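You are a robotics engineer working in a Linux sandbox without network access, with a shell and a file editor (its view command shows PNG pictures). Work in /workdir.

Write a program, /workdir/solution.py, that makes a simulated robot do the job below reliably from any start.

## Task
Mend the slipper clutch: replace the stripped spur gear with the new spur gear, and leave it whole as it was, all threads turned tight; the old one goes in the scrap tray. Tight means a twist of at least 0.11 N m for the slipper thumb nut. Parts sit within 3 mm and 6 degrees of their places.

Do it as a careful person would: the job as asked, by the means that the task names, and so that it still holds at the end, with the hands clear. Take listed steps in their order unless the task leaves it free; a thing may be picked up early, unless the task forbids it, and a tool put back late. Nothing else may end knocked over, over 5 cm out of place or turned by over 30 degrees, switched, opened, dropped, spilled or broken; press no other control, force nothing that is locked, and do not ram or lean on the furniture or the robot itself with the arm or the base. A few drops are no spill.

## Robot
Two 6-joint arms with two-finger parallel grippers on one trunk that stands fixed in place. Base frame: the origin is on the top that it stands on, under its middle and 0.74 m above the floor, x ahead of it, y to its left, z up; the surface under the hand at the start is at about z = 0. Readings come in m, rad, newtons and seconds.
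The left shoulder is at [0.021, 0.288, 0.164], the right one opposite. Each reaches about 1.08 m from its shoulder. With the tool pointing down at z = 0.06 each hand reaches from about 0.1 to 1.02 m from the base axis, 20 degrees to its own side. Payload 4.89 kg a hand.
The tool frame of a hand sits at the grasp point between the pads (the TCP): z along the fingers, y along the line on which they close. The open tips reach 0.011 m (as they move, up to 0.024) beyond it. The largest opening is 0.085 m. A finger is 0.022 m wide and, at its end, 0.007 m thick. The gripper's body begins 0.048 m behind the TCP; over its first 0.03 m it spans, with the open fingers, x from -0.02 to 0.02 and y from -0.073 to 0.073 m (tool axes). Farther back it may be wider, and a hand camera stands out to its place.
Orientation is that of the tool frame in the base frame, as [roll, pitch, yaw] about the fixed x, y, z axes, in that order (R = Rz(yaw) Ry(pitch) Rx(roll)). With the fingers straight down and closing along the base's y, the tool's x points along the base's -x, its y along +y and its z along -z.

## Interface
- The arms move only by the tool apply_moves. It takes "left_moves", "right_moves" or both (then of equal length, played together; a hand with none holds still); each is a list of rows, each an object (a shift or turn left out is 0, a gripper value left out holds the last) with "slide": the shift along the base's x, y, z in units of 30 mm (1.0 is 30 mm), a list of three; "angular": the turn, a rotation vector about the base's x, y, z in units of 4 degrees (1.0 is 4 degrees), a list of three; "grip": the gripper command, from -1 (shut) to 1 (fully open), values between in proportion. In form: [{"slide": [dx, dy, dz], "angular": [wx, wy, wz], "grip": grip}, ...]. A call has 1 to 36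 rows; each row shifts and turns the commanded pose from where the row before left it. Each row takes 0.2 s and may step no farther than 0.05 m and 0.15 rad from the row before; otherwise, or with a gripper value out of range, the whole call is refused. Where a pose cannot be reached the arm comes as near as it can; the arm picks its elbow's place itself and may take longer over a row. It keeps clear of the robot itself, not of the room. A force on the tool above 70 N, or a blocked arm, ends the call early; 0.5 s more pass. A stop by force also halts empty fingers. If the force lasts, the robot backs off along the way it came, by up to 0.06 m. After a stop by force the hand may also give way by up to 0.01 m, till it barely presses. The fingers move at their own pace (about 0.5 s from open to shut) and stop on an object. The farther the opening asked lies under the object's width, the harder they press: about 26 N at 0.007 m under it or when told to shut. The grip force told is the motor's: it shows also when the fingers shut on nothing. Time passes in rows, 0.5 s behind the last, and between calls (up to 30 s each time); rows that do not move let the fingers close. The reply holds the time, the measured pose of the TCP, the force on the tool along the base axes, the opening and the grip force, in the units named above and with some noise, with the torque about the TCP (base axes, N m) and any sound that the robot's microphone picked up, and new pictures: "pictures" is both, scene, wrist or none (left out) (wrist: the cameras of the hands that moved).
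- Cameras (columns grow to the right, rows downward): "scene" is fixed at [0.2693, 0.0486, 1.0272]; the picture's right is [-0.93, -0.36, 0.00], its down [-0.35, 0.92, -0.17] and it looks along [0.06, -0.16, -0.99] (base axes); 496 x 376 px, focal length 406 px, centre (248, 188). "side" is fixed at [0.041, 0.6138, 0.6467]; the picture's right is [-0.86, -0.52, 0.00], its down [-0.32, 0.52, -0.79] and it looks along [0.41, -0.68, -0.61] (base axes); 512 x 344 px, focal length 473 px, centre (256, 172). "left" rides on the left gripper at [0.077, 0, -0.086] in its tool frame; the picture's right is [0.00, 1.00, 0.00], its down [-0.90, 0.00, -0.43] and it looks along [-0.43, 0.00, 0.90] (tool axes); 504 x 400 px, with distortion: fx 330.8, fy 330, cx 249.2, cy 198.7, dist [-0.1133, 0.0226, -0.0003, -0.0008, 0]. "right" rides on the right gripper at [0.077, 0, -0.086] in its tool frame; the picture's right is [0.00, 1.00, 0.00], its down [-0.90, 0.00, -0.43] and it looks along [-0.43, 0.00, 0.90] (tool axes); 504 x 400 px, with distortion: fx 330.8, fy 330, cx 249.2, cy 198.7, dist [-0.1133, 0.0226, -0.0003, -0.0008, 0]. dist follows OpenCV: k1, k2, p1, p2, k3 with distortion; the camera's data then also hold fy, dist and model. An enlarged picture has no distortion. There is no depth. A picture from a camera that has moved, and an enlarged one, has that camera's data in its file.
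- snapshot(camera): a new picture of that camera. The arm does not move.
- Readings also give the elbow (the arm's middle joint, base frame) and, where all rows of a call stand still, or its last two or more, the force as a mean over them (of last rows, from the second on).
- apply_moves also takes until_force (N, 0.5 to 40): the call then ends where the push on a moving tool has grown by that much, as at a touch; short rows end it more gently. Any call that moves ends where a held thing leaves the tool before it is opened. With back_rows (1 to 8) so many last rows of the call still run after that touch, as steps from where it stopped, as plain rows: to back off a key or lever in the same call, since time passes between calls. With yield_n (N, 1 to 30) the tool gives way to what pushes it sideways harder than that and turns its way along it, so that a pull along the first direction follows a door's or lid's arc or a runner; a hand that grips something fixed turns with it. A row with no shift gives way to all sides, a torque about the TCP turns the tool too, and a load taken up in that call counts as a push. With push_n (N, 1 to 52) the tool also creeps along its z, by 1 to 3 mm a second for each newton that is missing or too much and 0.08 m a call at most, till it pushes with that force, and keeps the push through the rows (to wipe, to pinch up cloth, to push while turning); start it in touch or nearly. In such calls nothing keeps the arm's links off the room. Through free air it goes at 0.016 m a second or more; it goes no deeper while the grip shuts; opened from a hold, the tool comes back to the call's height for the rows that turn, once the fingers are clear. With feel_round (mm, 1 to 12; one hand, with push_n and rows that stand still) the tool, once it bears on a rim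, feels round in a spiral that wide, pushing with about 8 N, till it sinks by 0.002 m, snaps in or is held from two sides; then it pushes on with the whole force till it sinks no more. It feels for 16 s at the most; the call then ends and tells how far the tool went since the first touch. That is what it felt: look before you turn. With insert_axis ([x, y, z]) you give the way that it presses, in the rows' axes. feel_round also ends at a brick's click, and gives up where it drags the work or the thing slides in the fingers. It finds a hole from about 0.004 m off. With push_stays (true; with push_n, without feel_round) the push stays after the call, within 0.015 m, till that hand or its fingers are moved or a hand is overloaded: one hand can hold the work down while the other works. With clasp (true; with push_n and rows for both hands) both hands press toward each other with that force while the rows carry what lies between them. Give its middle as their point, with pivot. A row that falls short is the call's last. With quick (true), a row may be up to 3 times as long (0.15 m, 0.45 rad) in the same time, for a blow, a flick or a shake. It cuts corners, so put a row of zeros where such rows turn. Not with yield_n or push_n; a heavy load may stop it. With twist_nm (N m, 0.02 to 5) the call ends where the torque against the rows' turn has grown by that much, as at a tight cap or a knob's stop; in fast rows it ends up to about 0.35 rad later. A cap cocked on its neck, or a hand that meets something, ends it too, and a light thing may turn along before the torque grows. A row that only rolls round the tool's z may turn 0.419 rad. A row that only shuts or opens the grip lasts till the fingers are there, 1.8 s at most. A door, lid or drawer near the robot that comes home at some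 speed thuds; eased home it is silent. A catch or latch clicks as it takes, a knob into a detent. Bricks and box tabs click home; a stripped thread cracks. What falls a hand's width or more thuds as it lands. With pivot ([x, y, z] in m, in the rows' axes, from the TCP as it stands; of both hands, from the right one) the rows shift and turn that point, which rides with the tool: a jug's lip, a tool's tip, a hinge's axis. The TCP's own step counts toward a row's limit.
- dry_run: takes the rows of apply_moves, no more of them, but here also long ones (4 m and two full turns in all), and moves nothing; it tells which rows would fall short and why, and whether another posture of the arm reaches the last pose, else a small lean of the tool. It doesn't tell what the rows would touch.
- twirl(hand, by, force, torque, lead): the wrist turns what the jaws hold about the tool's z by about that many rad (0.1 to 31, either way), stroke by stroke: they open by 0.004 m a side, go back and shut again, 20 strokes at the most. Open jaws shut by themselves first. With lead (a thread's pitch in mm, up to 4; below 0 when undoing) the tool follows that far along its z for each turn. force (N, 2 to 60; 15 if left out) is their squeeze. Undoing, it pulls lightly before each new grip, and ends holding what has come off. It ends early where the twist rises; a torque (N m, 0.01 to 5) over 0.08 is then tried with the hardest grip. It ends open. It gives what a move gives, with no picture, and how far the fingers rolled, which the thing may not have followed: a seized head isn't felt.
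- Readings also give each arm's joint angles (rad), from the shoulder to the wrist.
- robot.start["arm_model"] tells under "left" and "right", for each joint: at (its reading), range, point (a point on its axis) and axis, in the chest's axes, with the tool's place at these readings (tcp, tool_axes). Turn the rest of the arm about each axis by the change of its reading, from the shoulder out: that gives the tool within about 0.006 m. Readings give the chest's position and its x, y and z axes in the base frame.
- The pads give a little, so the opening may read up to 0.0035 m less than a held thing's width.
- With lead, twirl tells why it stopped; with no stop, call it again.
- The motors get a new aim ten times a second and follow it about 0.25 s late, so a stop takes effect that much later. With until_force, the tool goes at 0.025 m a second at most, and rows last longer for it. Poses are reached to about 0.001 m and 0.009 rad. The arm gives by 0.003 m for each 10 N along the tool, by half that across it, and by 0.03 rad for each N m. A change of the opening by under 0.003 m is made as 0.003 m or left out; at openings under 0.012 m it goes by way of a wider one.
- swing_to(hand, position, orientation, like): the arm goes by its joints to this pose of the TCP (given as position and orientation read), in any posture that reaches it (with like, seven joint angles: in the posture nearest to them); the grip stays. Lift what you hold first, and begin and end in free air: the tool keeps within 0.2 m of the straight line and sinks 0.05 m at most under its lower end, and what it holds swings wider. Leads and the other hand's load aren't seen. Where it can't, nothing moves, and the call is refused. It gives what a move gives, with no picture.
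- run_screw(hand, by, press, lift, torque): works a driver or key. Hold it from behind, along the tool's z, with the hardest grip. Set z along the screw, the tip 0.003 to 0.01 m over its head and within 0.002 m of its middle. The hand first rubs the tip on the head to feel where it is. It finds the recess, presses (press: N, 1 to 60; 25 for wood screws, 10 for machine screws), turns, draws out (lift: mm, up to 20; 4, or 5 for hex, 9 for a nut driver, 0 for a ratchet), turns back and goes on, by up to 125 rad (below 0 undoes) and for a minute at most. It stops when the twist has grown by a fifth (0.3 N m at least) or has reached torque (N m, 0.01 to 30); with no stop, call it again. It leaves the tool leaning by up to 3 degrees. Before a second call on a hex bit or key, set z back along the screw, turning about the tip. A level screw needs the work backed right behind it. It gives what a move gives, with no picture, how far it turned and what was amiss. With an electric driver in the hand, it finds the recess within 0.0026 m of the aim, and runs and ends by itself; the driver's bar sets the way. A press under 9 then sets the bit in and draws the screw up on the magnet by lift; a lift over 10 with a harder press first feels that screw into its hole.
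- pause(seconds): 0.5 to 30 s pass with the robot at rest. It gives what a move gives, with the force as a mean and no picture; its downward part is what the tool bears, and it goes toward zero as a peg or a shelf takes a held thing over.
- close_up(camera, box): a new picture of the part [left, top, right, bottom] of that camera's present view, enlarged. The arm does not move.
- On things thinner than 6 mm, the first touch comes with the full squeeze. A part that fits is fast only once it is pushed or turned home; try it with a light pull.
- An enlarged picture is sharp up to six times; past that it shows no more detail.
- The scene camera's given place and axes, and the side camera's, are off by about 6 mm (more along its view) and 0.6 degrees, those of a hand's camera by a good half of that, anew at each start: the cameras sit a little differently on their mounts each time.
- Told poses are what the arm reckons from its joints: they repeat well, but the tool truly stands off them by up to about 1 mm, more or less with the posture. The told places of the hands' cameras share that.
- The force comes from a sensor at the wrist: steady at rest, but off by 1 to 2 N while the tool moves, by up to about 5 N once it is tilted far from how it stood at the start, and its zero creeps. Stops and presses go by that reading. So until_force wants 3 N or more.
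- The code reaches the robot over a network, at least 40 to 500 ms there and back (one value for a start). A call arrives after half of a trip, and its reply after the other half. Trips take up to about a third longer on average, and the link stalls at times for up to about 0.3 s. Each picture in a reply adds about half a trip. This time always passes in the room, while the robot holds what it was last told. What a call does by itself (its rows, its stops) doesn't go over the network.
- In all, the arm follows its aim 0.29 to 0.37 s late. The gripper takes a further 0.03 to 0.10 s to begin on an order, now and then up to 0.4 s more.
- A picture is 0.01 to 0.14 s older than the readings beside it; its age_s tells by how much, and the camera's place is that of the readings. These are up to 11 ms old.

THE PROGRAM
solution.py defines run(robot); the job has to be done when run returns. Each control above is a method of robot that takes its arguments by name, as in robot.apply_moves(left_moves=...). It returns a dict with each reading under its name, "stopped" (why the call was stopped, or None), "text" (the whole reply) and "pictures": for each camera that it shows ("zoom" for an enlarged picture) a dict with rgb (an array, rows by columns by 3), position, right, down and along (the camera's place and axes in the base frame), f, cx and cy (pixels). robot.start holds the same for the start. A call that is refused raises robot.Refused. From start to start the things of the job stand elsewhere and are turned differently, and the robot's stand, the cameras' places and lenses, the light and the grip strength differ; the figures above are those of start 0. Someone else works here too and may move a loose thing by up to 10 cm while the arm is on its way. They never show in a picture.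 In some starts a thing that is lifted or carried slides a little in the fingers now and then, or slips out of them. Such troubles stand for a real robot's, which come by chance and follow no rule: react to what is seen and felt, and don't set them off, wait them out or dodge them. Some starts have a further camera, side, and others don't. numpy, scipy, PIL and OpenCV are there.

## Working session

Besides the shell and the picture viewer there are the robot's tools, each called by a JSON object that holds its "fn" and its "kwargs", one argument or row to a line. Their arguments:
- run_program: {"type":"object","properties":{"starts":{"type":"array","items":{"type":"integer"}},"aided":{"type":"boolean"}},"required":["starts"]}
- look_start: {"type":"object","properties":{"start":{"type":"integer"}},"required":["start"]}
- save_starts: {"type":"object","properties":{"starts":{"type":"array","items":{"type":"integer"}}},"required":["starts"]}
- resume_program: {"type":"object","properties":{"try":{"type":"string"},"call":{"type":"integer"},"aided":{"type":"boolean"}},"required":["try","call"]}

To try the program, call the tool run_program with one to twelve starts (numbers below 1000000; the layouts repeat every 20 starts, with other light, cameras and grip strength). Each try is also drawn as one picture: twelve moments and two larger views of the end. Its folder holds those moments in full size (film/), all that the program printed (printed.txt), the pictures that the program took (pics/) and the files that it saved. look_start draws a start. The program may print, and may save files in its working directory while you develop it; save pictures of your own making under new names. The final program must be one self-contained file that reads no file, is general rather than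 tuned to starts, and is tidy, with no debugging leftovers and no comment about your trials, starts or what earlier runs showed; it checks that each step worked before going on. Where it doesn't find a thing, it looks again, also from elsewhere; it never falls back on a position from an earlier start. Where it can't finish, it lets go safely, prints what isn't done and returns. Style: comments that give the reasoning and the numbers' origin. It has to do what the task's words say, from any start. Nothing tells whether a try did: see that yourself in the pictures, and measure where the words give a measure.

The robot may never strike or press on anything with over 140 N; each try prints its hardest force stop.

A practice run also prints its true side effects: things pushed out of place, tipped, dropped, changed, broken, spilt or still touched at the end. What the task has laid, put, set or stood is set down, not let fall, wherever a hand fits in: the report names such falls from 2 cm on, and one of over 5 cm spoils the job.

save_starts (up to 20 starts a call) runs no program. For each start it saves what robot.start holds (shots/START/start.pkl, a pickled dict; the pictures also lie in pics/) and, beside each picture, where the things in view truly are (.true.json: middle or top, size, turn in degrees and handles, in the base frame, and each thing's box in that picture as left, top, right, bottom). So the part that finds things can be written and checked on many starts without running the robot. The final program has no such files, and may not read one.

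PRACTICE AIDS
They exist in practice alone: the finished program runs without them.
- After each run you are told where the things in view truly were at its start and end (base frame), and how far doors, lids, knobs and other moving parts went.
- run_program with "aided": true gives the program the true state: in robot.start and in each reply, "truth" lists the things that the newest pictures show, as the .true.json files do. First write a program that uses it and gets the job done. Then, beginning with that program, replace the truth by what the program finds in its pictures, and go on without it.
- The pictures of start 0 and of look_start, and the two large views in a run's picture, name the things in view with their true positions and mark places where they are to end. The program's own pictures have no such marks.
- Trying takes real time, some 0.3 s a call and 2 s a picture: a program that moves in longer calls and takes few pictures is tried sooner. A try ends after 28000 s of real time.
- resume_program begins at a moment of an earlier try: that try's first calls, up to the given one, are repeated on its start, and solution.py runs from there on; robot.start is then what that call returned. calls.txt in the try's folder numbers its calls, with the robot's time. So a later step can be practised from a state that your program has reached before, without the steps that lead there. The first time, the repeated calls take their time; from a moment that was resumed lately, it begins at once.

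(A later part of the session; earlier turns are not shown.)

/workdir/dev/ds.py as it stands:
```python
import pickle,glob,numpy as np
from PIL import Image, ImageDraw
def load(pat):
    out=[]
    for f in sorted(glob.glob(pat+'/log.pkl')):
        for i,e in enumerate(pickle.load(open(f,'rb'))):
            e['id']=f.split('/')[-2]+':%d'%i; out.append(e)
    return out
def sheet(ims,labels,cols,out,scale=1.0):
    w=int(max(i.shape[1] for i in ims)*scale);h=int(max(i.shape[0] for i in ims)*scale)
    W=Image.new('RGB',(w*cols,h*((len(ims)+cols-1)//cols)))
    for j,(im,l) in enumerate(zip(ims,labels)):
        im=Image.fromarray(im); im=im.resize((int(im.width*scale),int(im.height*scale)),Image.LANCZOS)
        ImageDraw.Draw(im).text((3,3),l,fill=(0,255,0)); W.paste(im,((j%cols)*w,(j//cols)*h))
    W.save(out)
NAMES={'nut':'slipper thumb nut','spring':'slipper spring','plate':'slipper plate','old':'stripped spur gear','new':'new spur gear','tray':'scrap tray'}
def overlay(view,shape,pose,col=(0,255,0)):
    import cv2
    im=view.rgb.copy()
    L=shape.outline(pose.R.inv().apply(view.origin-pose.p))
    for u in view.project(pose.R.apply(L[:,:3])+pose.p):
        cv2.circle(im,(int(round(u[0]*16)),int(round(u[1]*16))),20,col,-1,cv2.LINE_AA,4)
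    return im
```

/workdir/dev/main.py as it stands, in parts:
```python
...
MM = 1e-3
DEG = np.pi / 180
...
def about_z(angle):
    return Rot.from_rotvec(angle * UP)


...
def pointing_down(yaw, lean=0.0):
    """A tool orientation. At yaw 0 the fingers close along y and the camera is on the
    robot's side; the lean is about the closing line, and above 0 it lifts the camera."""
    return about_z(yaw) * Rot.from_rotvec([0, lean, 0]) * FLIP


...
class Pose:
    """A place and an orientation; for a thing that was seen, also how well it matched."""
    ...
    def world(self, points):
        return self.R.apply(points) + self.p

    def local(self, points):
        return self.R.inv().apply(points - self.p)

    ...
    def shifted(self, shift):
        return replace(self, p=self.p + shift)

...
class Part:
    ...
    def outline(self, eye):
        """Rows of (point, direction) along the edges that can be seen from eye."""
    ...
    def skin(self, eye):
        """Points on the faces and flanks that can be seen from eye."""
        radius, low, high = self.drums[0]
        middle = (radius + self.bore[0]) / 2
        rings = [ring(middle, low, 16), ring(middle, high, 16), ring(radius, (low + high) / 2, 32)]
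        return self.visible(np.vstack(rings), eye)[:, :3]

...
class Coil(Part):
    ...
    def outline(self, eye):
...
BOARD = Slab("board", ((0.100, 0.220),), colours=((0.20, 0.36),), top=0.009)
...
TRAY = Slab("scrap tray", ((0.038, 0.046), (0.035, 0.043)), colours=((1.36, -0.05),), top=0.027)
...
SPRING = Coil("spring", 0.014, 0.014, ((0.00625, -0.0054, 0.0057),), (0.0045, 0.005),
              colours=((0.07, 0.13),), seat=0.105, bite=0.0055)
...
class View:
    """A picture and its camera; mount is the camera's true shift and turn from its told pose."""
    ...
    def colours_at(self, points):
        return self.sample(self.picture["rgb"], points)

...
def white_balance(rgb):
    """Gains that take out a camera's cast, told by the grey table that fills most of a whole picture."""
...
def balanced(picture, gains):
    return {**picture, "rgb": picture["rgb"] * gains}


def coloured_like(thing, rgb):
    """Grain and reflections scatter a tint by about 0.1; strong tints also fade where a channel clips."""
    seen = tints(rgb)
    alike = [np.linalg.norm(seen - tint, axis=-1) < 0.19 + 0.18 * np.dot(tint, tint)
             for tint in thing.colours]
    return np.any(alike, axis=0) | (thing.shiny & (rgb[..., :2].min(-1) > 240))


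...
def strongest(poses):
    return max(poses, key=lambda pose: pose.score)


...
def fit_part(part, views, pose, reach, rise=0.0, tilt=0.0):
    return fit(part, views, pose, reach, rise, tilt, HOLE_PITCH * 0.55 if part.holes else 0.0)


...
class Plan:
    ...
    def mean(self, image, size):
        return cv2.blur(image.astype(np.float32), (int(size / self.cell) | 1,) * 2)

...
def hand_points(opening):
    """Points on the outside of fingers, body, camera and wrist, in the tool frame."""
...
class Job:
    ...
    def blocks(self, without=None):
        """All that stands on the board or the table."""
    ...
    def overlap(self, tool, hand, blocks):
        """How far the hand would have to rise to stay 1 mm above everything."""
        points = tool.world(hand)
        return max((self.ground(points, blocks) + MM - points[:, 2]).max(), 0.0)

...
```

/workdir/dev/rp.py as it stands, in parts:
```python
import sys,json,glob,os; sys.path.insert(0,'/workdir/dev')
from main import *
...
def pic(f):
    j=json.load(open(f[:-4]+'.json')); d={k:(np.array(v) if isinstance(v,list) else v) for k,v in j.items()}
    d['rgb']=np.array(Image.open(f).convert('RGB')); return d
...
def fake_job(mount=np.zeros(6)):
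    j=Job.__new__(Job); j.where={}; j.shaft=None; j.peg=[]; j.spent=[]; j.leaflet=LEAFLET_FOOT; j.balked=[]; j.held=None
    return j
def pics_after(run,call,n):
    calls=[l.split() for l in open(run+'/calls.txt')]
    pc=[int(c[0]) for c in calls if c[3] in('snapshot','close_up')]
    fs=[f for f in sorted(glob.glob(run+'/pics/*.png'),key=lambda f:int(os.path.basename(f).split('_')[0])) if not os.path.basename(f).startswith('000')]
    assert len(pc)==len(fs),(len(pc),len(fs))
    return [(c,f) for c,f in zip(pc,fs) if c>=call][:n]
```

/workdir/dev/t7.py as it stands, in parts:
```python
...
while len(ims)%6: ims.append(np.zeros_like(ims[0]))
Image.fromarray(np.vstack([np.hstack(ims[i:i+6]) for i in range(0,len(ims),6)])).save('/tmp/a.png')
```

```bash
cd /workdir; for s in 260 262 265 266 268; do echo == $s; sed -n '/LAID/,$p' runs/040_start$s/out.txt | grep -v "colour\|Traceback\|File\|^    [a-z^]" | cut -c1-210 | head -50; done
```

```text
== 260
LAID at [ -68. -143.    9.] call 110
taking off the spring: laid on its side
  identify #115 t=306 spring -> [ -62.8 -149.8   10.1] tilt 90 yaw 142 sc 0.58 | err [-0.5 -3.2 -5.9] tilt 90
  identify #116 t=306 spring -> [ 12.  -40.1  85.1] tilt 25 yaw 60 sc 0.31 | err [ 74.2 106.6  69.1] tilt 90
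  identify #117 t=306 spring -> [-43.5  12.9  43.7] tilt 90 yaw -93 sc 0.50 | err [ 18.7 159.5  27.7] tilt 90
  identify #118 t=306 spring -> [-15.5 -38.4  84.4] tilt 4 yaw -0 sc 0.27 | err [ 46.8 108.3  68.4] tilt 90
  identify #119 t=306 spring -> [-12.4 110.7  24.2] tilt 12 yaw -0 sc 0.37 | err [ 49.9 257.3   8.2] tilt 90
  identify #120 t=306 spring -> [-11.6  40.6  74.8] tilt 11 yaw -1 sc 0.33 | err [ 50.6 187.2  58.8] tilt 90
  measure #131 t=327 spring -> [ -61.6 -147.1   17.8] tilt 89 yaw 147 sc 0.58 | err [ 0.7 -0.5  1.8] tilt 90
  plan_grasp #140 t=327 spring -> [ -70.3 -141.3   35.9] tilt 145 yaw 147 sc 0.00 0.0280
  see #145 t=346 spring -> [ -63.8 -146.    17.8] tilt 89 yaw 147 sc 0.66 | err [-1.5  0.7  1.8] tilt 90
  see #148 t=350 spring -> [ -65.9 -144.8   17.8] tilt 89 yaw 147 sc 0.66 | err [-3.7  1.8  1.8] tilt 90
   SHORT #153 [ 188.6 -157.7  175. ] [-19.6 -29.  -33.6] off [-0.6 -0.2 -2.2] [ 0.1 -0.2 -0. ] [1.3 0.2 0.  2.  2.8 1.9 0.6]
  set_down #165 t=383 [ 56.6 114.2  32.7] tilt 130 yaw -90 sc 0.00 -> [56.8 96.5 20.7] tilt 3 yaw -91 sc 0.00
  see #166 t=383 spring -> [56.8 95.7 16. ] tilt 0 yaw 0 sc 0.83 | err [ 0.1 -0.7  0. ] tilt 180
         ~~~~~~~^^
                    ~~~~~~~~~~~~^^^^^^^^^^^
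    ~~~~^^
                                                                ~~~~~~~~~~~~~^^^^^^
                      ^^^^^^^^^^^^^^^^^^^^^^^^^^^^^^
SystemError: stop here
END t=383 calls=166 cpu=24
== 262
LAID at [-43. 186.   9.] call 101
taking off the spring: laid on its side
  identify #106 t=364 spring -> [-41.6 197.4  10.2] tilt 88 yaw 51 sc 0.51 | err [-2.3  5.4 -5.8] tilt 90
  identify #107 t=364 spring -> [  9.5 -40.2  91.1] tilt 37 yaw 60 sc 0.29 | err [  48.8 -232.2   75.1] tilt 90
  identify #108 t=364 spring -> [-43.4  15.9  43.8] tilt 87 yaw 87 sc 0.43 | err [  -4.1 -176.1   27.8] tilt 90
  identify #109 t=364 spring -> [-16.6 -38.7  85.1] tilt 4 yaw -0 sc 0.29 | err [  22.7 -230.7   69.1] tilt 90
  identify #110 t=364 spring -> [-13.4  39.7  77. ] tilt 8 yaw -0 sc 0.33 | err [  25.9 -152.2   61. ] tilt 90
  identify #111 t=364 spring -> [-12.8 107.9  31.9] tilt 28 yaw -5 sc 0.33 | err [ 26.5 -84.   15.9] tilt 90
  measure #123 t=398 spring -> [-40.  192.6  18.2] tilt 90 yaw -16 sc 0.59 | err [-0.7  0.7  2.2] tilt 90
  plan_grasp #124 t=398 spring -> [-32.  204.1  33.7] tilt 130 yaw -125 sc 0.00 0.0280
  see #129 t=417 spring -> [-38.5 193.5  18.2] tilt 90 yaw -16 sc 0.80 | err [0.7 1.5 2.2] tilt 90
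   SHORT #130 [280.7 287.1  33.7] [-41.1  28.4  55.4] off [-1.2 -1.5 -0. ] [-0.5  0.5 -0.2] [-0.5  0.   0.   2.5  1.7  1.2  0.3]
  see #131 t=421 spring -> [-39.7 192.   18.2] tilt 90 yaw -16 sc 0.79 | err [-0.4  0.1  2.2] tilt 90
   SHORT #135 [279.6 285.6 175. ] [-41.2  29.2  55.3] off [-1.2  0.3  1.3] [0. 0. 0.] [-0.5 -0.3  0.   2.3  1.2  1.2  0.3]
  set_down #144 t=459 [-65.8 107.8  34.4] tilt 141 yaw 45 sc 0.00 -> [-77.3  97.6  20.9] tilt 0 yaw -136 sc 0.00
  see #145 t=459 spring -> [-78.3  96.6  16. ] tilt 0 yaw 0 sc 0.85 | err [-0.   0.7  0. ] tilt 0
         ~~~~~~~^^
                    ~~~~~~~~~~~~^^^^^^^^^^^
    ~~~~^^
                                                                ~~~~~~~~~~~~~^^^^^^
                      ^^^^^^^^^^^^^^^^^^^^^^^^^^^^^^
SystemError: stop here
END t=459 calls=145 cpu=24
== 265
LAID at [ -69. -145.    9.] call 105
taking off the spring: laid on its side
  identify #110 t=318 spring -> [ -61.7 -147.2   15.8] tilt 73 yaw -74 sc 0.53 | err [-0.2 -3.3 -0.2] tilt 90
  identify #111 t=318 spring -> [ 12.  -37.5  96. ] tilt 11 yaw 0 sc 0.36 | err [ 73.5 106.4  80. ] tilt 90
  identify #112 t=318 spring -> [-45.1  13.3  41.4] tilt 92 yaw -93 sc 0.51 | err [ 16.4 157.2  25.4] tilt 90
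  identify #113 t=318 spring -> [-58.2 301.4   9.8] tilt 39 yaw -118 sc 0.48 | err [  3.3 445.3  -6.2] tilt 90
  identify #114 t=318 spring -> [-15.7 -39.   83.8] tilt 4 yaw -0 sc 0.29 | err [ 45.8 104.8  67.8] tilt 90
  identify #115 t=318 spring -> [-158.3  284.7   12.9] tilt 65 yaw 42 sc 0.43 | err [-96.8 428.5  -3.1] tilt 90
  measure #126 t=340 spring -> [ -63.  -143.7   16.9] tilt 84 yaw 26 sc 0.53 | err [-1.5  0.2  0.9] tilt 90
  plan_grasp #138 t=340 spring -> [ -52.6 -151.5   36.8] tilt 135 yaw 145 sc 0.00 0.0210
   SHORT #142 [128.6 -84.5  61.6] [ 27.   35.9 -35.6] off [0.6 1.3 1.2] [ 0.1 -0.1 -0. ] [1.  0.6 0.  1.6 1.4 1.3 0.3]
  see #143 t=361 spring -> [ -62.3 -144.2   16.9] tilt 84 yaw 26 sc 0.87 | err [-0.8 -0.3  0.9] tilt 90
  see #145 t=364 spring -> None
taking off the spring: the spring is not where it should be
  identify #150 t=371 spring -> [ -61.4 -148.6    9.7] tilt 84 yaw 138 sc 0.62 | err [ 0.1 -4.7 -6.3] tilt 90
  identify #151 t=371 spring -> [ 15.  -37.8  73.3] tilt 46 yaw 120 sc 0.29 | err [ 76.5 106.1  57.3] tilt 90
  identify #152 t=371 spring -> [-58.1 301.2   9.8] tilt 39 yaw -118 sc 0.50 | err [  3.4 445.1  -6.2] tilt 90
  identify #153 t=371 spring -> [-161.8  289.9    9.1] tilt 68 yaw 40 sc 0.47 | err [-100.3  433.8   -6.9] tilt 90
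  identify #154 t=371 spring -> [-44.7  13.4  42.7] tilt 92 yaw -93 sc 0.51 | err [ 16.8 157.3  26.7] tilt 90
  identify #155 t=371 spring -> [-15.4 -40.   74.7] tilt 1 yaw -0 sc 0.27 | err [ 46.1 103.9  58.7] tilt 90
  measure #166 t=392 spring -> [ -62.8 -143.6   16.5] tilt 83 yaw 142 sc 0.52 | err [-1.3  0.3  0.5] tilt 90
  plan_grasp #179 t=392 spring -> [ -52.7 -151.6   36.8] tilt 135 yaw 143 sc 0.00 0.0210
  see #184 t=414 spring -> [ -62.  -143.5   16.5] tilt 83 yaw 142 sc 0.83 | err [-0.5  0.4  0.5] tilt 90
   SHORT #185 [109.6 -69.6  36.8] [ 28.   35.1 -37.3] off [-0.9  1.6  0.3] [-0.3  0.2 -0.1] [1.1 0.6 0.  1.7 1.5 1.3 0.3]
  see #186 t=417 spring -> None
taking off the spring: the spring is not where it should be
  identify #191 t=424 spring -> [ -59.5 -150.8    9.5] tilt 63 yaw 116 sc 0.45 | err [ 2.  -6.9 -6.5] tilt 90
  identify #192 t=424 spring -> [-45.1  13.4  42.1] tilt 92 yaw -93 sc 0.55 | err [ 16.4 157.3  26.1] tilt 90
  identify #193 t=424 spring -> [ 13.4 -38.8  82.3] tilt 8 yaw 0 sc 0.33 | err [ 74.9 105.1  66.3] tilt 90
  identify #194 t=424 spring -> [-58.4 301.3   9.8] tilt 38 yaw -118 sc 0.51 | err [  3.  445.1  -6.2] tilt 90
  identify #195 t=424 spring -> [-15.7 -38.8  84.5] tilt 4 yaw -0 sc 0.27 | err [ 45.8 105.1  68.5] tilt 90
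  identify #196 t=424 spring -> [-159.3  285.9   11.3] tilt 68 yaw 41 sc 0.46 | err [-97.8 429.8  -4.7] tilt 90
  measure #207 t=445 spring -> [ -62.6 -144.2   17. ] tilt 89 yaw 151 sc 0.49 | err [-1.1 -0.3  1. ] tilt 90
  plan_grasp #226 t=445 spring -> [ -67.4 -140.2   36.1] tilt 160 yaw -40 sc 0.00 0.0280
  see #231 t=463 spring -> [ -62.1 -144.3   17. ] tilt 89 yaw 151 sc 0.72 | err [-0.6 -0.4  1. ] tilt 90
  see #233 t=467 spring -> [ -61.8 -144.2   17. ] tilt 89 yaw 151 sc 0.86 | err [-0.3 -0.3  1. ] tilt 90
   SHORT #237 [ 94.9 -57.9 175. ] [ -12.7  -15.5 -220. ] off [ 0.9 -0.  -1.9] [0. 0. 0.] [ 1.3 -0.   0.   2.2  2.4  1.8 -2.5]
  set_down #244 t=500 [  65.4 -186.7   37.7] tilt 140 yaw 135 sc 0.00 -> [  75.1 -196.7   19.4] tilt 29 yaw -44 sc 0.00
  see #245 t=500 spring -> [  72.1 -194.5   16. ] tilt 0 yaw 0 sc 0.78 | err [ 0.6 -1.6  0. ] tilt 180
         ~~~~~~~^^
                    ~~~~~~~~~~~~^^^^^^^^^^^
    ~~~~^^
                                                                ~~~~~~~~~~~~~^^^^^^
                      ^^^^^^^^^^^^^^^^^^^^^^^^^^^^^^
SystemError: stop here
END t=500 calls=245 cpu=52
== 266
LAID at [ -68. -120.    9.] call 105
taking off the spring: laid on its side
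  identify #110 t=310 spring -> [ -60.6 -123.9   14.5] tilt 96 yaw 169 sc 0.55 | err [ 1.7 -1.4 -1.5] tilt 90
  identify #111 t=310 spring -> [-43.2  13.7  42.4] tilt 89 yaw 87 sc 0.47 | err [ 19.1 136.3  26.4] tilt 90
  identify #112 t=310 spring -> [ 15.5 -37.2  79.3] tilt 46 yaw 120 sc 0.27 | err [77.8 85.3 63.3] tilt 90
  identify #113 t=310 spring -> [-14.2 -38.8  85.9] tilt 5 yaw -0 sc 0.28 | err [48.  83.7 69.9] tilt 90
  identify #114 t=310 spring -> [-54.3  17.9  41.9] tilt 115 yaw -90 sc 0.40 | err [  8.  140.4  25.9] tilt 90
  identify #115 t=310 spring -> [12.3 40.1 73.3] tilt 10 yaw 0 sc 0.33 | err [ 74.5 162.6  57.3] tilt 90
  measure #126 t=330 spring -> [ -60.6 -122.6   17.6] tilt 87 yaw 123 sc 0.60 | err [ 1.6 -0.   1.6] tilt 90
  plan_grasp #127 t=330 spring -> [ -48.4 -126.7   37.1] tilt 135 yaw 161 sc 0.00 0.0280
  see #132 t=350 spring -> [ -61.9 -122.2   17.6] tilt 87 yaw 123 sc 0.89 | err [0.3 0.3 1.6] tilt 90
  see #134 t=353 spring -> None
taking off the spring: the spring is not where it should be
  identify #139 t=359 spring -> [ -60.6 -123.8   13.9] tilt 98 yaw 170 sc 0.53 | err [ 1.7 -1.3 -2.1] tilt 90
  identify #140 t=359 spring -> [-40.6  15.6  43.3] tilt 88 yaw 87 sc 0.48 | err [ 21.6 138.1  27.3] tilt 90
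  identify #141 t=359 spring -> [ 16.  -37.6  76.1] tilt 46 yaw 120 sc 0.28 | err [78.3 85.  60.1] tilt 90
  identify #142 t=359 spring -> None
  identify #143 t=359 spring -> [14.2 38.3 72.7] tilt 25 yaw 122 sc 0.33 | err [ 76.5 160.8  56.7] tilt 90
  identify #144 t=359 spring -> [ 20.8 110.5  23.3] tilt 65 yaw 144 sc 0.43 | err [ 83.  233.    7.3] tilt 90
  measure #155 t=380 spring -> [ -60.8 -122.4   18.1] tilt 88 yaw -32 sc 0.54 | err [1.4 0.2 2.1] tilt 90
  plan_grasp #156 t=380 spring -> [ -47.6 -127.2   37.6] tilt 130 yaw 160 sc 0.00 0.0280
  see #161 t=399 spring -> [ -60.1 -122.6   18.1] tilt 88 yaw -32 sc 0.87 | err [ 2.1 -0.1  2.1] tilt 90
   apply_moves #162 t=402  [0.1296, -0.1006, 0.0506] [1.2, 0.2, 1.0] [0.05, 0.2, 0.13] stopped in row 8 (left hand): the force on the tool changed by as much 
taking off the spring: the hand was stopped on its way
  plan_grasp #165 t=403 spring -> [ -49.1 -126.6   36.4] tilt 140 yaw -20 sc 0.00 0.0280
  see #170 t=417 spring -> None
taking off the spring: the spring is not where it should be
Not done: taking off the spring; taking off the plate; putting the stripped gear in the tray; fitting the new gear; fitting the plate; fitting the spring; screwing on the thumb nut; tightening the thumb nut; ch
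END t=421 calls=172 cpu=37
== 268
LAID at [-69.  79.   9.] call 110
taking off the spring: laid on its side
  identify #115 t=330 spring -> [-61.7  80.5  21.2] tilt 90 yaw -141 sc 0.40 | err [ 2.2 -2.9  5.2] tilt 90
  identify #116 t=330 spring -> [-43.6  18.8  42. ] tilt 80 yaw 86 sc 0.45 | err [ 20.3 -64.7  26. ] tilt 90
  identify #117 t=330 spring -> [ 14.3 -38.9  85.4] tilt 11 yaw 0 sc 0.27 | err [  78.2 -122.4   69.4] tilt 90
  identify #118 t=330 spring -> None
  identify #119 t=330 spring -> [-13.  108.4  29.1] tilt 16 yaw 0 sc 0.31 | err [50.9 24.9 13.1] tilt 90
  identify #120 t=330 spring -> [ 18.2 110.7  24.9] tilt 73 yaw 146 sc 0.30 | err [82.1 27.2  8.9] tilt 90
  measure #131 t=350 spring -> None
  measure #141 t=369 spring -> [-63.8  84.1  20.4] tilt 88 yaw 34 sc 0.53 | err [0.1 0.6 4.4] tilt 90
  plan_grasp #142 t=369 spring -> [-52.6  92.6  33.8] tilt 130 yaw -143 sc 0.00 0.0280
   SHORT #143 [130.6 141.4 175. ] [-30.4  39.7  37.1] off [-0.1  2.9  0.5] [ 0.2  0.2 -0.3] [ 0.1 -0.5  0.   2.4  1.2  1.   0.6]
  see #147 t=390 spring -> [-62.   85.2  20.4] tilt 88 yaw 34 sc 0.75 | err [1.9 1.8 4.4] tilt 90
  see #150 t=394 spring -> [-63.2  83.6  20.4] tilt 88 yaw 34 sc 0.63 | err [0.7 0.2 4.4] tilt 90
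   SHORT #157 [109.3 125.6 175. ] [-30.4  39.7  37.1] off [ 2.2 -0.5 -1.3] [-0.2  0.1  0.1] [ 0.2 -0.5  0.   2.5  1.3  0.9  0.7]
  set_down #166 t=429 [ 56.4 -96.2  34.3] tilt 140 yaw -90 sc 0.00 -> [ 57.3 -84.1  20.6] tilt 2 yaw 90 sc 0.00
  see #167 t=429 spring -> [ 58.  -80.6  16. ] tilt 0 yaw 0 sc 0.80 | err [-0.1 -0.1  0. ] tilt 0
         ~~~~~~~^^
                    ~~~~~~~~~~~~^^^^^^^^^^^
    ~~~~^^
                                                                ~~~~~~~~~~~~~^^^^^^
                      ^^^^^^^^^^^^^^^^^^^^^^^^^^^^^^
SystemError: stop here
END t=429 calls=167 cpu=41
```

```bash
cd /workdir; for s in 261 263 264; do echo == $s; tail -32 runs/040_start$s/out.txt | grep -v "colour\|Traceback\|File\|^    [a-z^]" | cut -c1-210 | head -50; done
```

```text
== 261
   twirl #76 t=250 -6.283 [0.2124, -0.018, 0.1489] [0.4, 0.4, -1.4] [-0.05, 0.09, -0.01] it has come off its thread and is still held 
  set_down #86 t=272 [ 70.  110.8  35.3] tilt 180 yaw 90 sc 0.00 -> [ 69.2 110.2  16.9] tilt 0 yaw 170 sc 0.00
  see #87 t=272 thumb nut -> [ 69.2 110.2  16. ] tilt 0 yaw 0 sc 0.76 | err [0.7 0.3 0. ] tilt 0
  plan_grasp #88 t=272 spring -> [  0.    0.  123.3] tilt 180 yaw 90 sc 0.00 0.0280
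  see #94 t=280 spring -> [  0.2  -0.1 105. ] tilt 0 yaw 0 sc 0.75 | err [ 0.7 -0.   0. ] tilt 0
  see #96 t=284 spring -> [ -0.3   0.4 105. ] tilt 0 yaw 0 sc 0.75 | err [0.2 0.4 0. ] tilt 0
   apply_moves #106 t=303  [0.1509, 0.134, 0.0348] [3.1, -3.5, 1.3] [0.06, 0.27, 0.31] stopped in row 5 (left hand): the force on the tool changed by as much 
taking off the spring: the hand was stopped on its way
  set_down #116 t=328 [ 74.7 -32.5  35.2] tilt 180 yaw 180 sc 0.00 -> [ 74.8 -32.7  16.1] tilt 0 yaw 90 sc 0.00
  see #117 t=328 spring -> [ 75.1 -32.7  16. ] tilt 0 yaw 0 sc 0.85 | err [0.7 0.4 0. ] tilt 0
         ~~~~~~~^^
                    ~~~~~~~~~~~~^^^^^^^^^^^
    ~~~~^^
                                                                ~~~~~~~~~~~~~^^^^^^
                      ^^^^^^^^^^^^^^^^^^^^^^^^^^^^^^
SystemError: stop here
END t=328 calls=117 cpu=10
== 263
  set_down #89 t=309 [ 68.8 110.5  35.3] tilt 180 yaw 90 sc 0.00 -> [ 69.3 110.7  16.7] tilt 0 yaw -179 sc 0.00
  see #90 t=309 thumb nut -> [ 68.7 110.1  16. ] tilt 0 yaw 0 sc 0.74 | err [-0.6 -0.1  0. ] tilt 0
  plan_grasp #91 t=309 spring -> [  0.    0.  123.3] tilt 180 yaw 90 sc 0.00 0.0280
  see #97 t=317 spring -> [ -0.6   0.5 105. ] tilt 0 yaw 0 sc 0.75 | err [0.2 0.3 0. ] tilt 0
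  see #99 t=321 spring -> [ -0.6   0.1 105. ] tilt 0 yaw 0 sc 0.77 | err [ 0.1 -0.1  0. ] tilt 0
   SHORT #105 [176.6  89.8 175. ] [ 47.4  29.8 -57.9] off [ 1.9 -0.3 -0.3] [-0.   0.   0.2] [ 0.9  0.3  0.   1.7  1.1  1.7 -0.1]
   apply_moves #106 t=338  [0.1768, 0.0899, 0.0556] [0.8, 1.8, 0.0] [-0.08, 0.0, 0.24] stopped in row 5 (left hand): the force on the tool changed by as much 
taking off the spring: the hand was stopped on its way
  set_down #116 t=363 [74.  32.1 34.3] tilt 180 yaw -180 sc 0.00 -> [74.1 31.5 16.3] tilt 0 yaw 90 sc 0.00
  see #117 t=363 spring -> [74.  31.5 16. ] tilt 0 yaw 0 sc 0.88 | err [-0.2  0.4  0. ] tilt 0
         ~~~~~~~^^
                    ~~~~~~~~~~~~^^^^^^^^^^^
    ~~~~^^
                                                                ~~~~~~~~~~~~~^^^^^^
                      ^^^^^^^^^^^^^^^^^^^^^^^^^^^^^^
SystemError: stop here
END t=363 calls=117 cpu=10
== 264
   twirl #78 t=294 -9.425 [0.1622, -0.0176, 0.1482] [0.0, 0.1, 0.6] [-0.03, 0.0, 0.0] it has come off its thread and is still held 
  set_down #88 t=319 [ 70.2 109.2  35.3] tilt 180 yaw 90 sc 0.00 -> [ 71.1 108.4  16.2] tilt 0 yaw -178 sc 0.00
  see #89 t=319 thumb nut -> [ 71.1 108.1  16. ] tilt 0 yaw 0 sc 0.76 | err [ 0.4 -0.3  0. ] tilt 0
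  plan_grasp #90 t=319 spring -> [  0.    0.  123.3] tilt 180 yaw 90 sc 0.00 0.0280
  see #96 t=328 spring -> [ -0.3   0.1 105. ] tilt 0 yaw 0 sc 0.78 | err [ 0.9 -0.3  0. ] tilt 0
  see #98 t=332 spring -> [ -0.4   0.5 105. ] tilt 0 yaw 0 sc 0.82 | err [0.9 0.2 0. ] tilt 0
   apply_moves #108 t=353  [0.123, 0.1409, 0.0522] [-1.4, 0.8, 1.5] [-0.29, -0.04, -0.24] stopped in row 5 (left hand): the force on the tool changed by as much 
taking off the spring: the hand was stopped on its way
  set_down #118 t=380 [ 75.  -34.2  34.6] tilt 180 yaw 180 sc 0.00 -> [ 75.4 -35.   15.6] tilt 1 yaw 90 sc 0.00
  see #119 t=380 spring -> [ 76.  -35.1  16. ] tilt 0 yaw 0 sc 0.90 | err [ 0.3 -0.5  0. ] tilt 0
         ~~~~~~~^^
                    ~~~~~~~~~~~~^^^^^^^^^^^
    ~~~~^^
                                                                ~~~~~~~~~~~~~^^^^^^
                      ^^^^^^^^^^^^^^^^^^^^^^^^^^^^^^
SystemError: stop here
END t=380 calls=119 cpu=10
```

```bash
cd /workdir; cat > /tmp/t.py <<'E'
import sys; sys.path.insert(0,'/workdir/dev')
from rp import *
ims=[]
for s,calls in ((265,(143,145,186)),(266,(132,134,170)),(260,(145,148)),(268,(150,))):
    for c in calls:
        cc,f=pics_after(f'runs/040_start{s}',c,1)[0]
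        im=np.array(Image.open(f).convert('RGB')); im=cv2.resize(im,(450,357)); cv2.putText(im,f'{s} {cc}',(4,20),0,0.7,(255,0,0),2); ims.append(im)
Image.fromarray(np.vstack([np.hstack(ims[i:i+3]) for i in range(0,9,3)])).save('/tmp/a.png')
E
python3 /tmp/t.py
```

```text
(no output)
```

View /tmp/a.png

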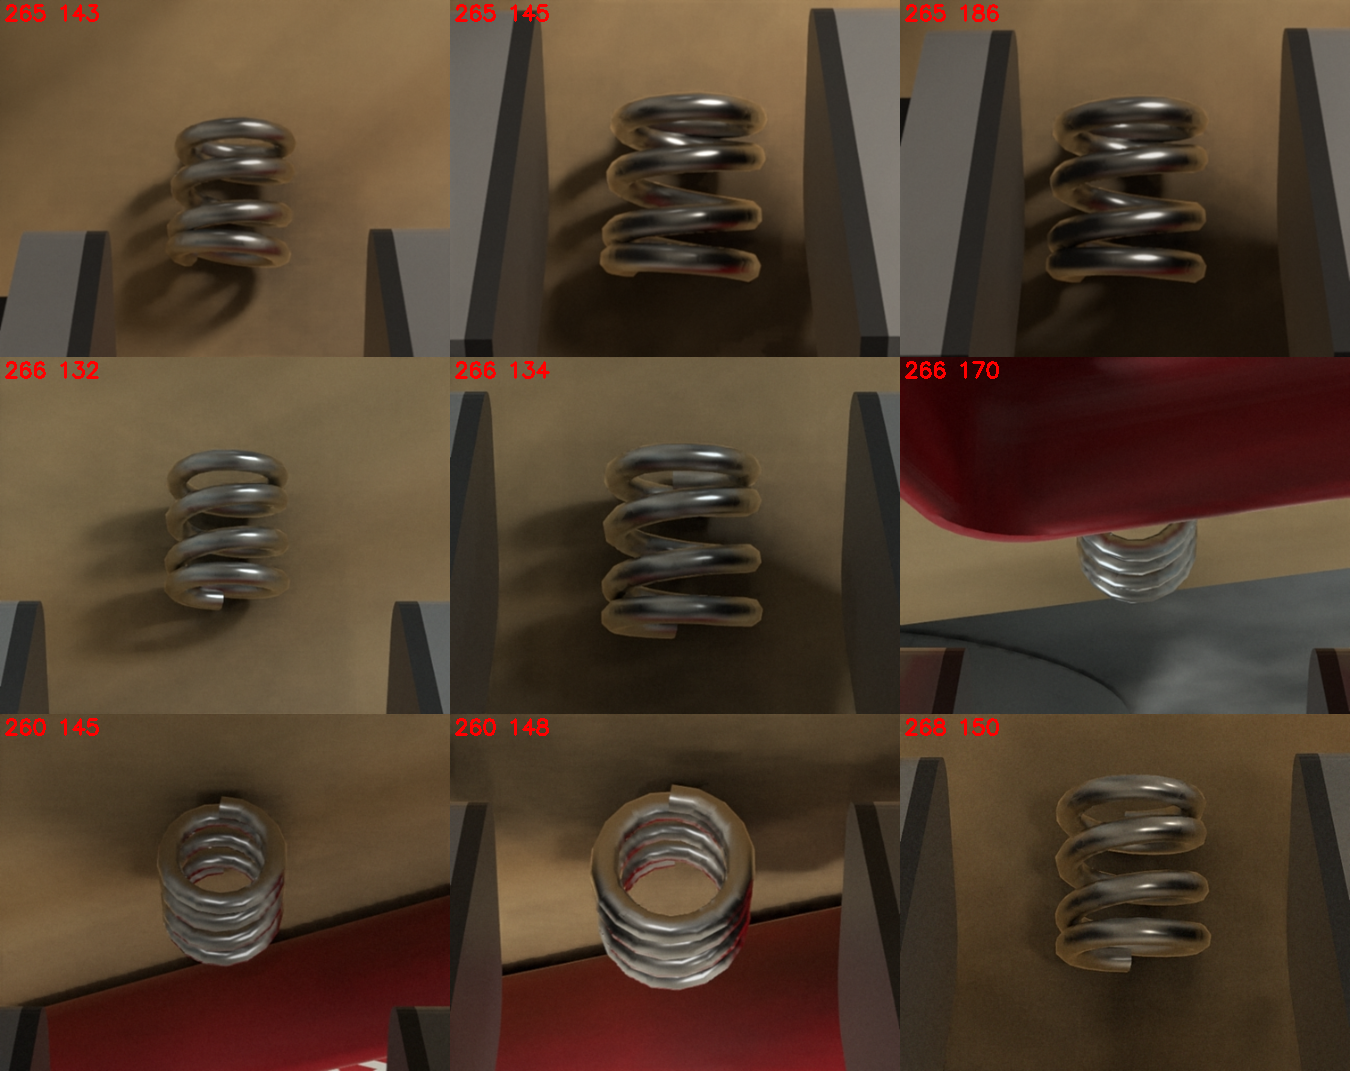

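```bash
cd /workdir; cat > /tmp/t.py <<'E'
import sys; sys.path.insert(0,'/workdir/dev')
from rp import *
import pickle
d=pickle.load(open('dev/lie.pkl','rb'))
for s,p,calls in ((265,(0.1,-0.062),(143,145,186,233)),(266,(0.1,-0.09),(132,134)),(268,(0.098,0.115),(147,150)),(262,(0.2727,0.274),(129,131))):
    g=white_balance(pic(f'runs/040_start{s}/pics/000_left.png')['rgb'])
    for c in calls:
        cc,f=pics_after(f'runs/040_start{s}',c,1)[0]
        v=View(balanced(pic(f),g),d[s]['m'])
        b=strongest(fit_part(SPRING,[v],Pose(np.array([*p,0.016]),Rot.from_euler('yz',(90,az),degrees=True)),4*MM,0,25*DEG) for az in range(0,180,45))
        eye=b.local(v.origin); skin=b.world(SPRING.skin(eye)); L=SPRING.outline(eye)[:,:3]
        ctr=L.reshape(9,4,2,3).mean(2)
        print(s,c,round(b.score,2),'drum skin %.2f'%coloured_like(SPRING,v.colours_at(skin)).mean(),'outline %.2f'%coloured_like(SPRING,v.colours_at(b.world(L))).mean(),'centre %.2f'%coloured_like(SPRING,v.colours_at(b.world(ctr.reshape(-1,3)))).mean())
E
python3 /tmp/t.py
```

```text
265 143 0.87 drum skin 0.53 outline 0.69 centre 0.64
265 145 0.8 drum skin 0.09 outline 0.57 centre 0.64
265 186 0.74 drum skin 0.43 outline 0.51 centre 0.67
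265 233 0.88 drum skin 0.10 outline 0.51 centre 0.56
266 132 0.88 drum skin 0.31 outline 0.82 centre 0.58
266 134 0.79 drum skin 0.25 outline 0.61 centre 0.75
268 147 0.8 drum skin 0.20 outline 0.75 centre 0.78
268 150 0.71 drum skin 0.41 outline 0.72 centre 0.56
262 129 0.8 drum skin 0.26 outline 0.83 centre 0.69
262 131 0.79 drum skin 0.39 outline 0.72 centre 0.50
```

```bash
cd /workdir; grep -n "^16[0-4] " runs/040_start266/calls.txt | cut -c1-200; cat > /tmp/t.py <<'E'
import sys; sys.path.insert(0,'/workdir/dev')
from rp import *
ims=[]
for s,c in ((266,161),):
    cc,f=pics_after(f'runs/040_start{s}',c,1)[0]; P=pic(f); print(f,P['position'],P['along'],P['right'])
j=fake_job(); j.shaft=Pose(np.array([0.162,0.032,0]),about_z(0)); j.where[BOARD]=Pose(np.array([0.162,0.032,0.009])); j.where[TRAY]=Pose(np.array([0.162,-0.128,0.027]))
tool=Pose(np.array([0.162-0.0476,0.032-0.1272,0.0376]),pointing_down(-20*DEG,50*DEG)); print(tool.axis,tool.yaw/DEG)
hand=np.vstack([hand_points(0.028),hand_points(0.014)])
for b in np.linspace(0,0.035,8): print(b, j.overlap(tool.shifted(-b*tool.axis),hand,j.blocks())/MM)
print(tool.p-0.02*tool.axis)
E
python3 /tmp/t.py; ls runs/040_start266/film
```

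```text
160:160 399.2 s apply_moves
161:161 399.3 s close_up
162:162 401.7 s apply_moves
163:163 403.4 s apply_moves
164:164 403.7 s dry_run
runs/040_start266/pics/183_zoom.png [ 0.16 -0.11  0.18] [-0.39  0.14 -0.91] [0.34 0.94 0.  ]
[-0.72  0.26 -0.64] 160.0
0.0 0.0
0.005 2.9403295763026116
0.01 0.0
0.015 1.269081791117607
0.02 1.2690817911176107
0.025 0.0
0.03 0.0
0.035 0.0
[ 0.13 -0.1   0.05]
00_0s.png
01_10s.png
02_28s.png
03_40s.png
04_53s.png
05_66s.png
06_213s.png
07_267s.png
08_302s.png
09_336s.png
10_399s.png
11_421s.png
```

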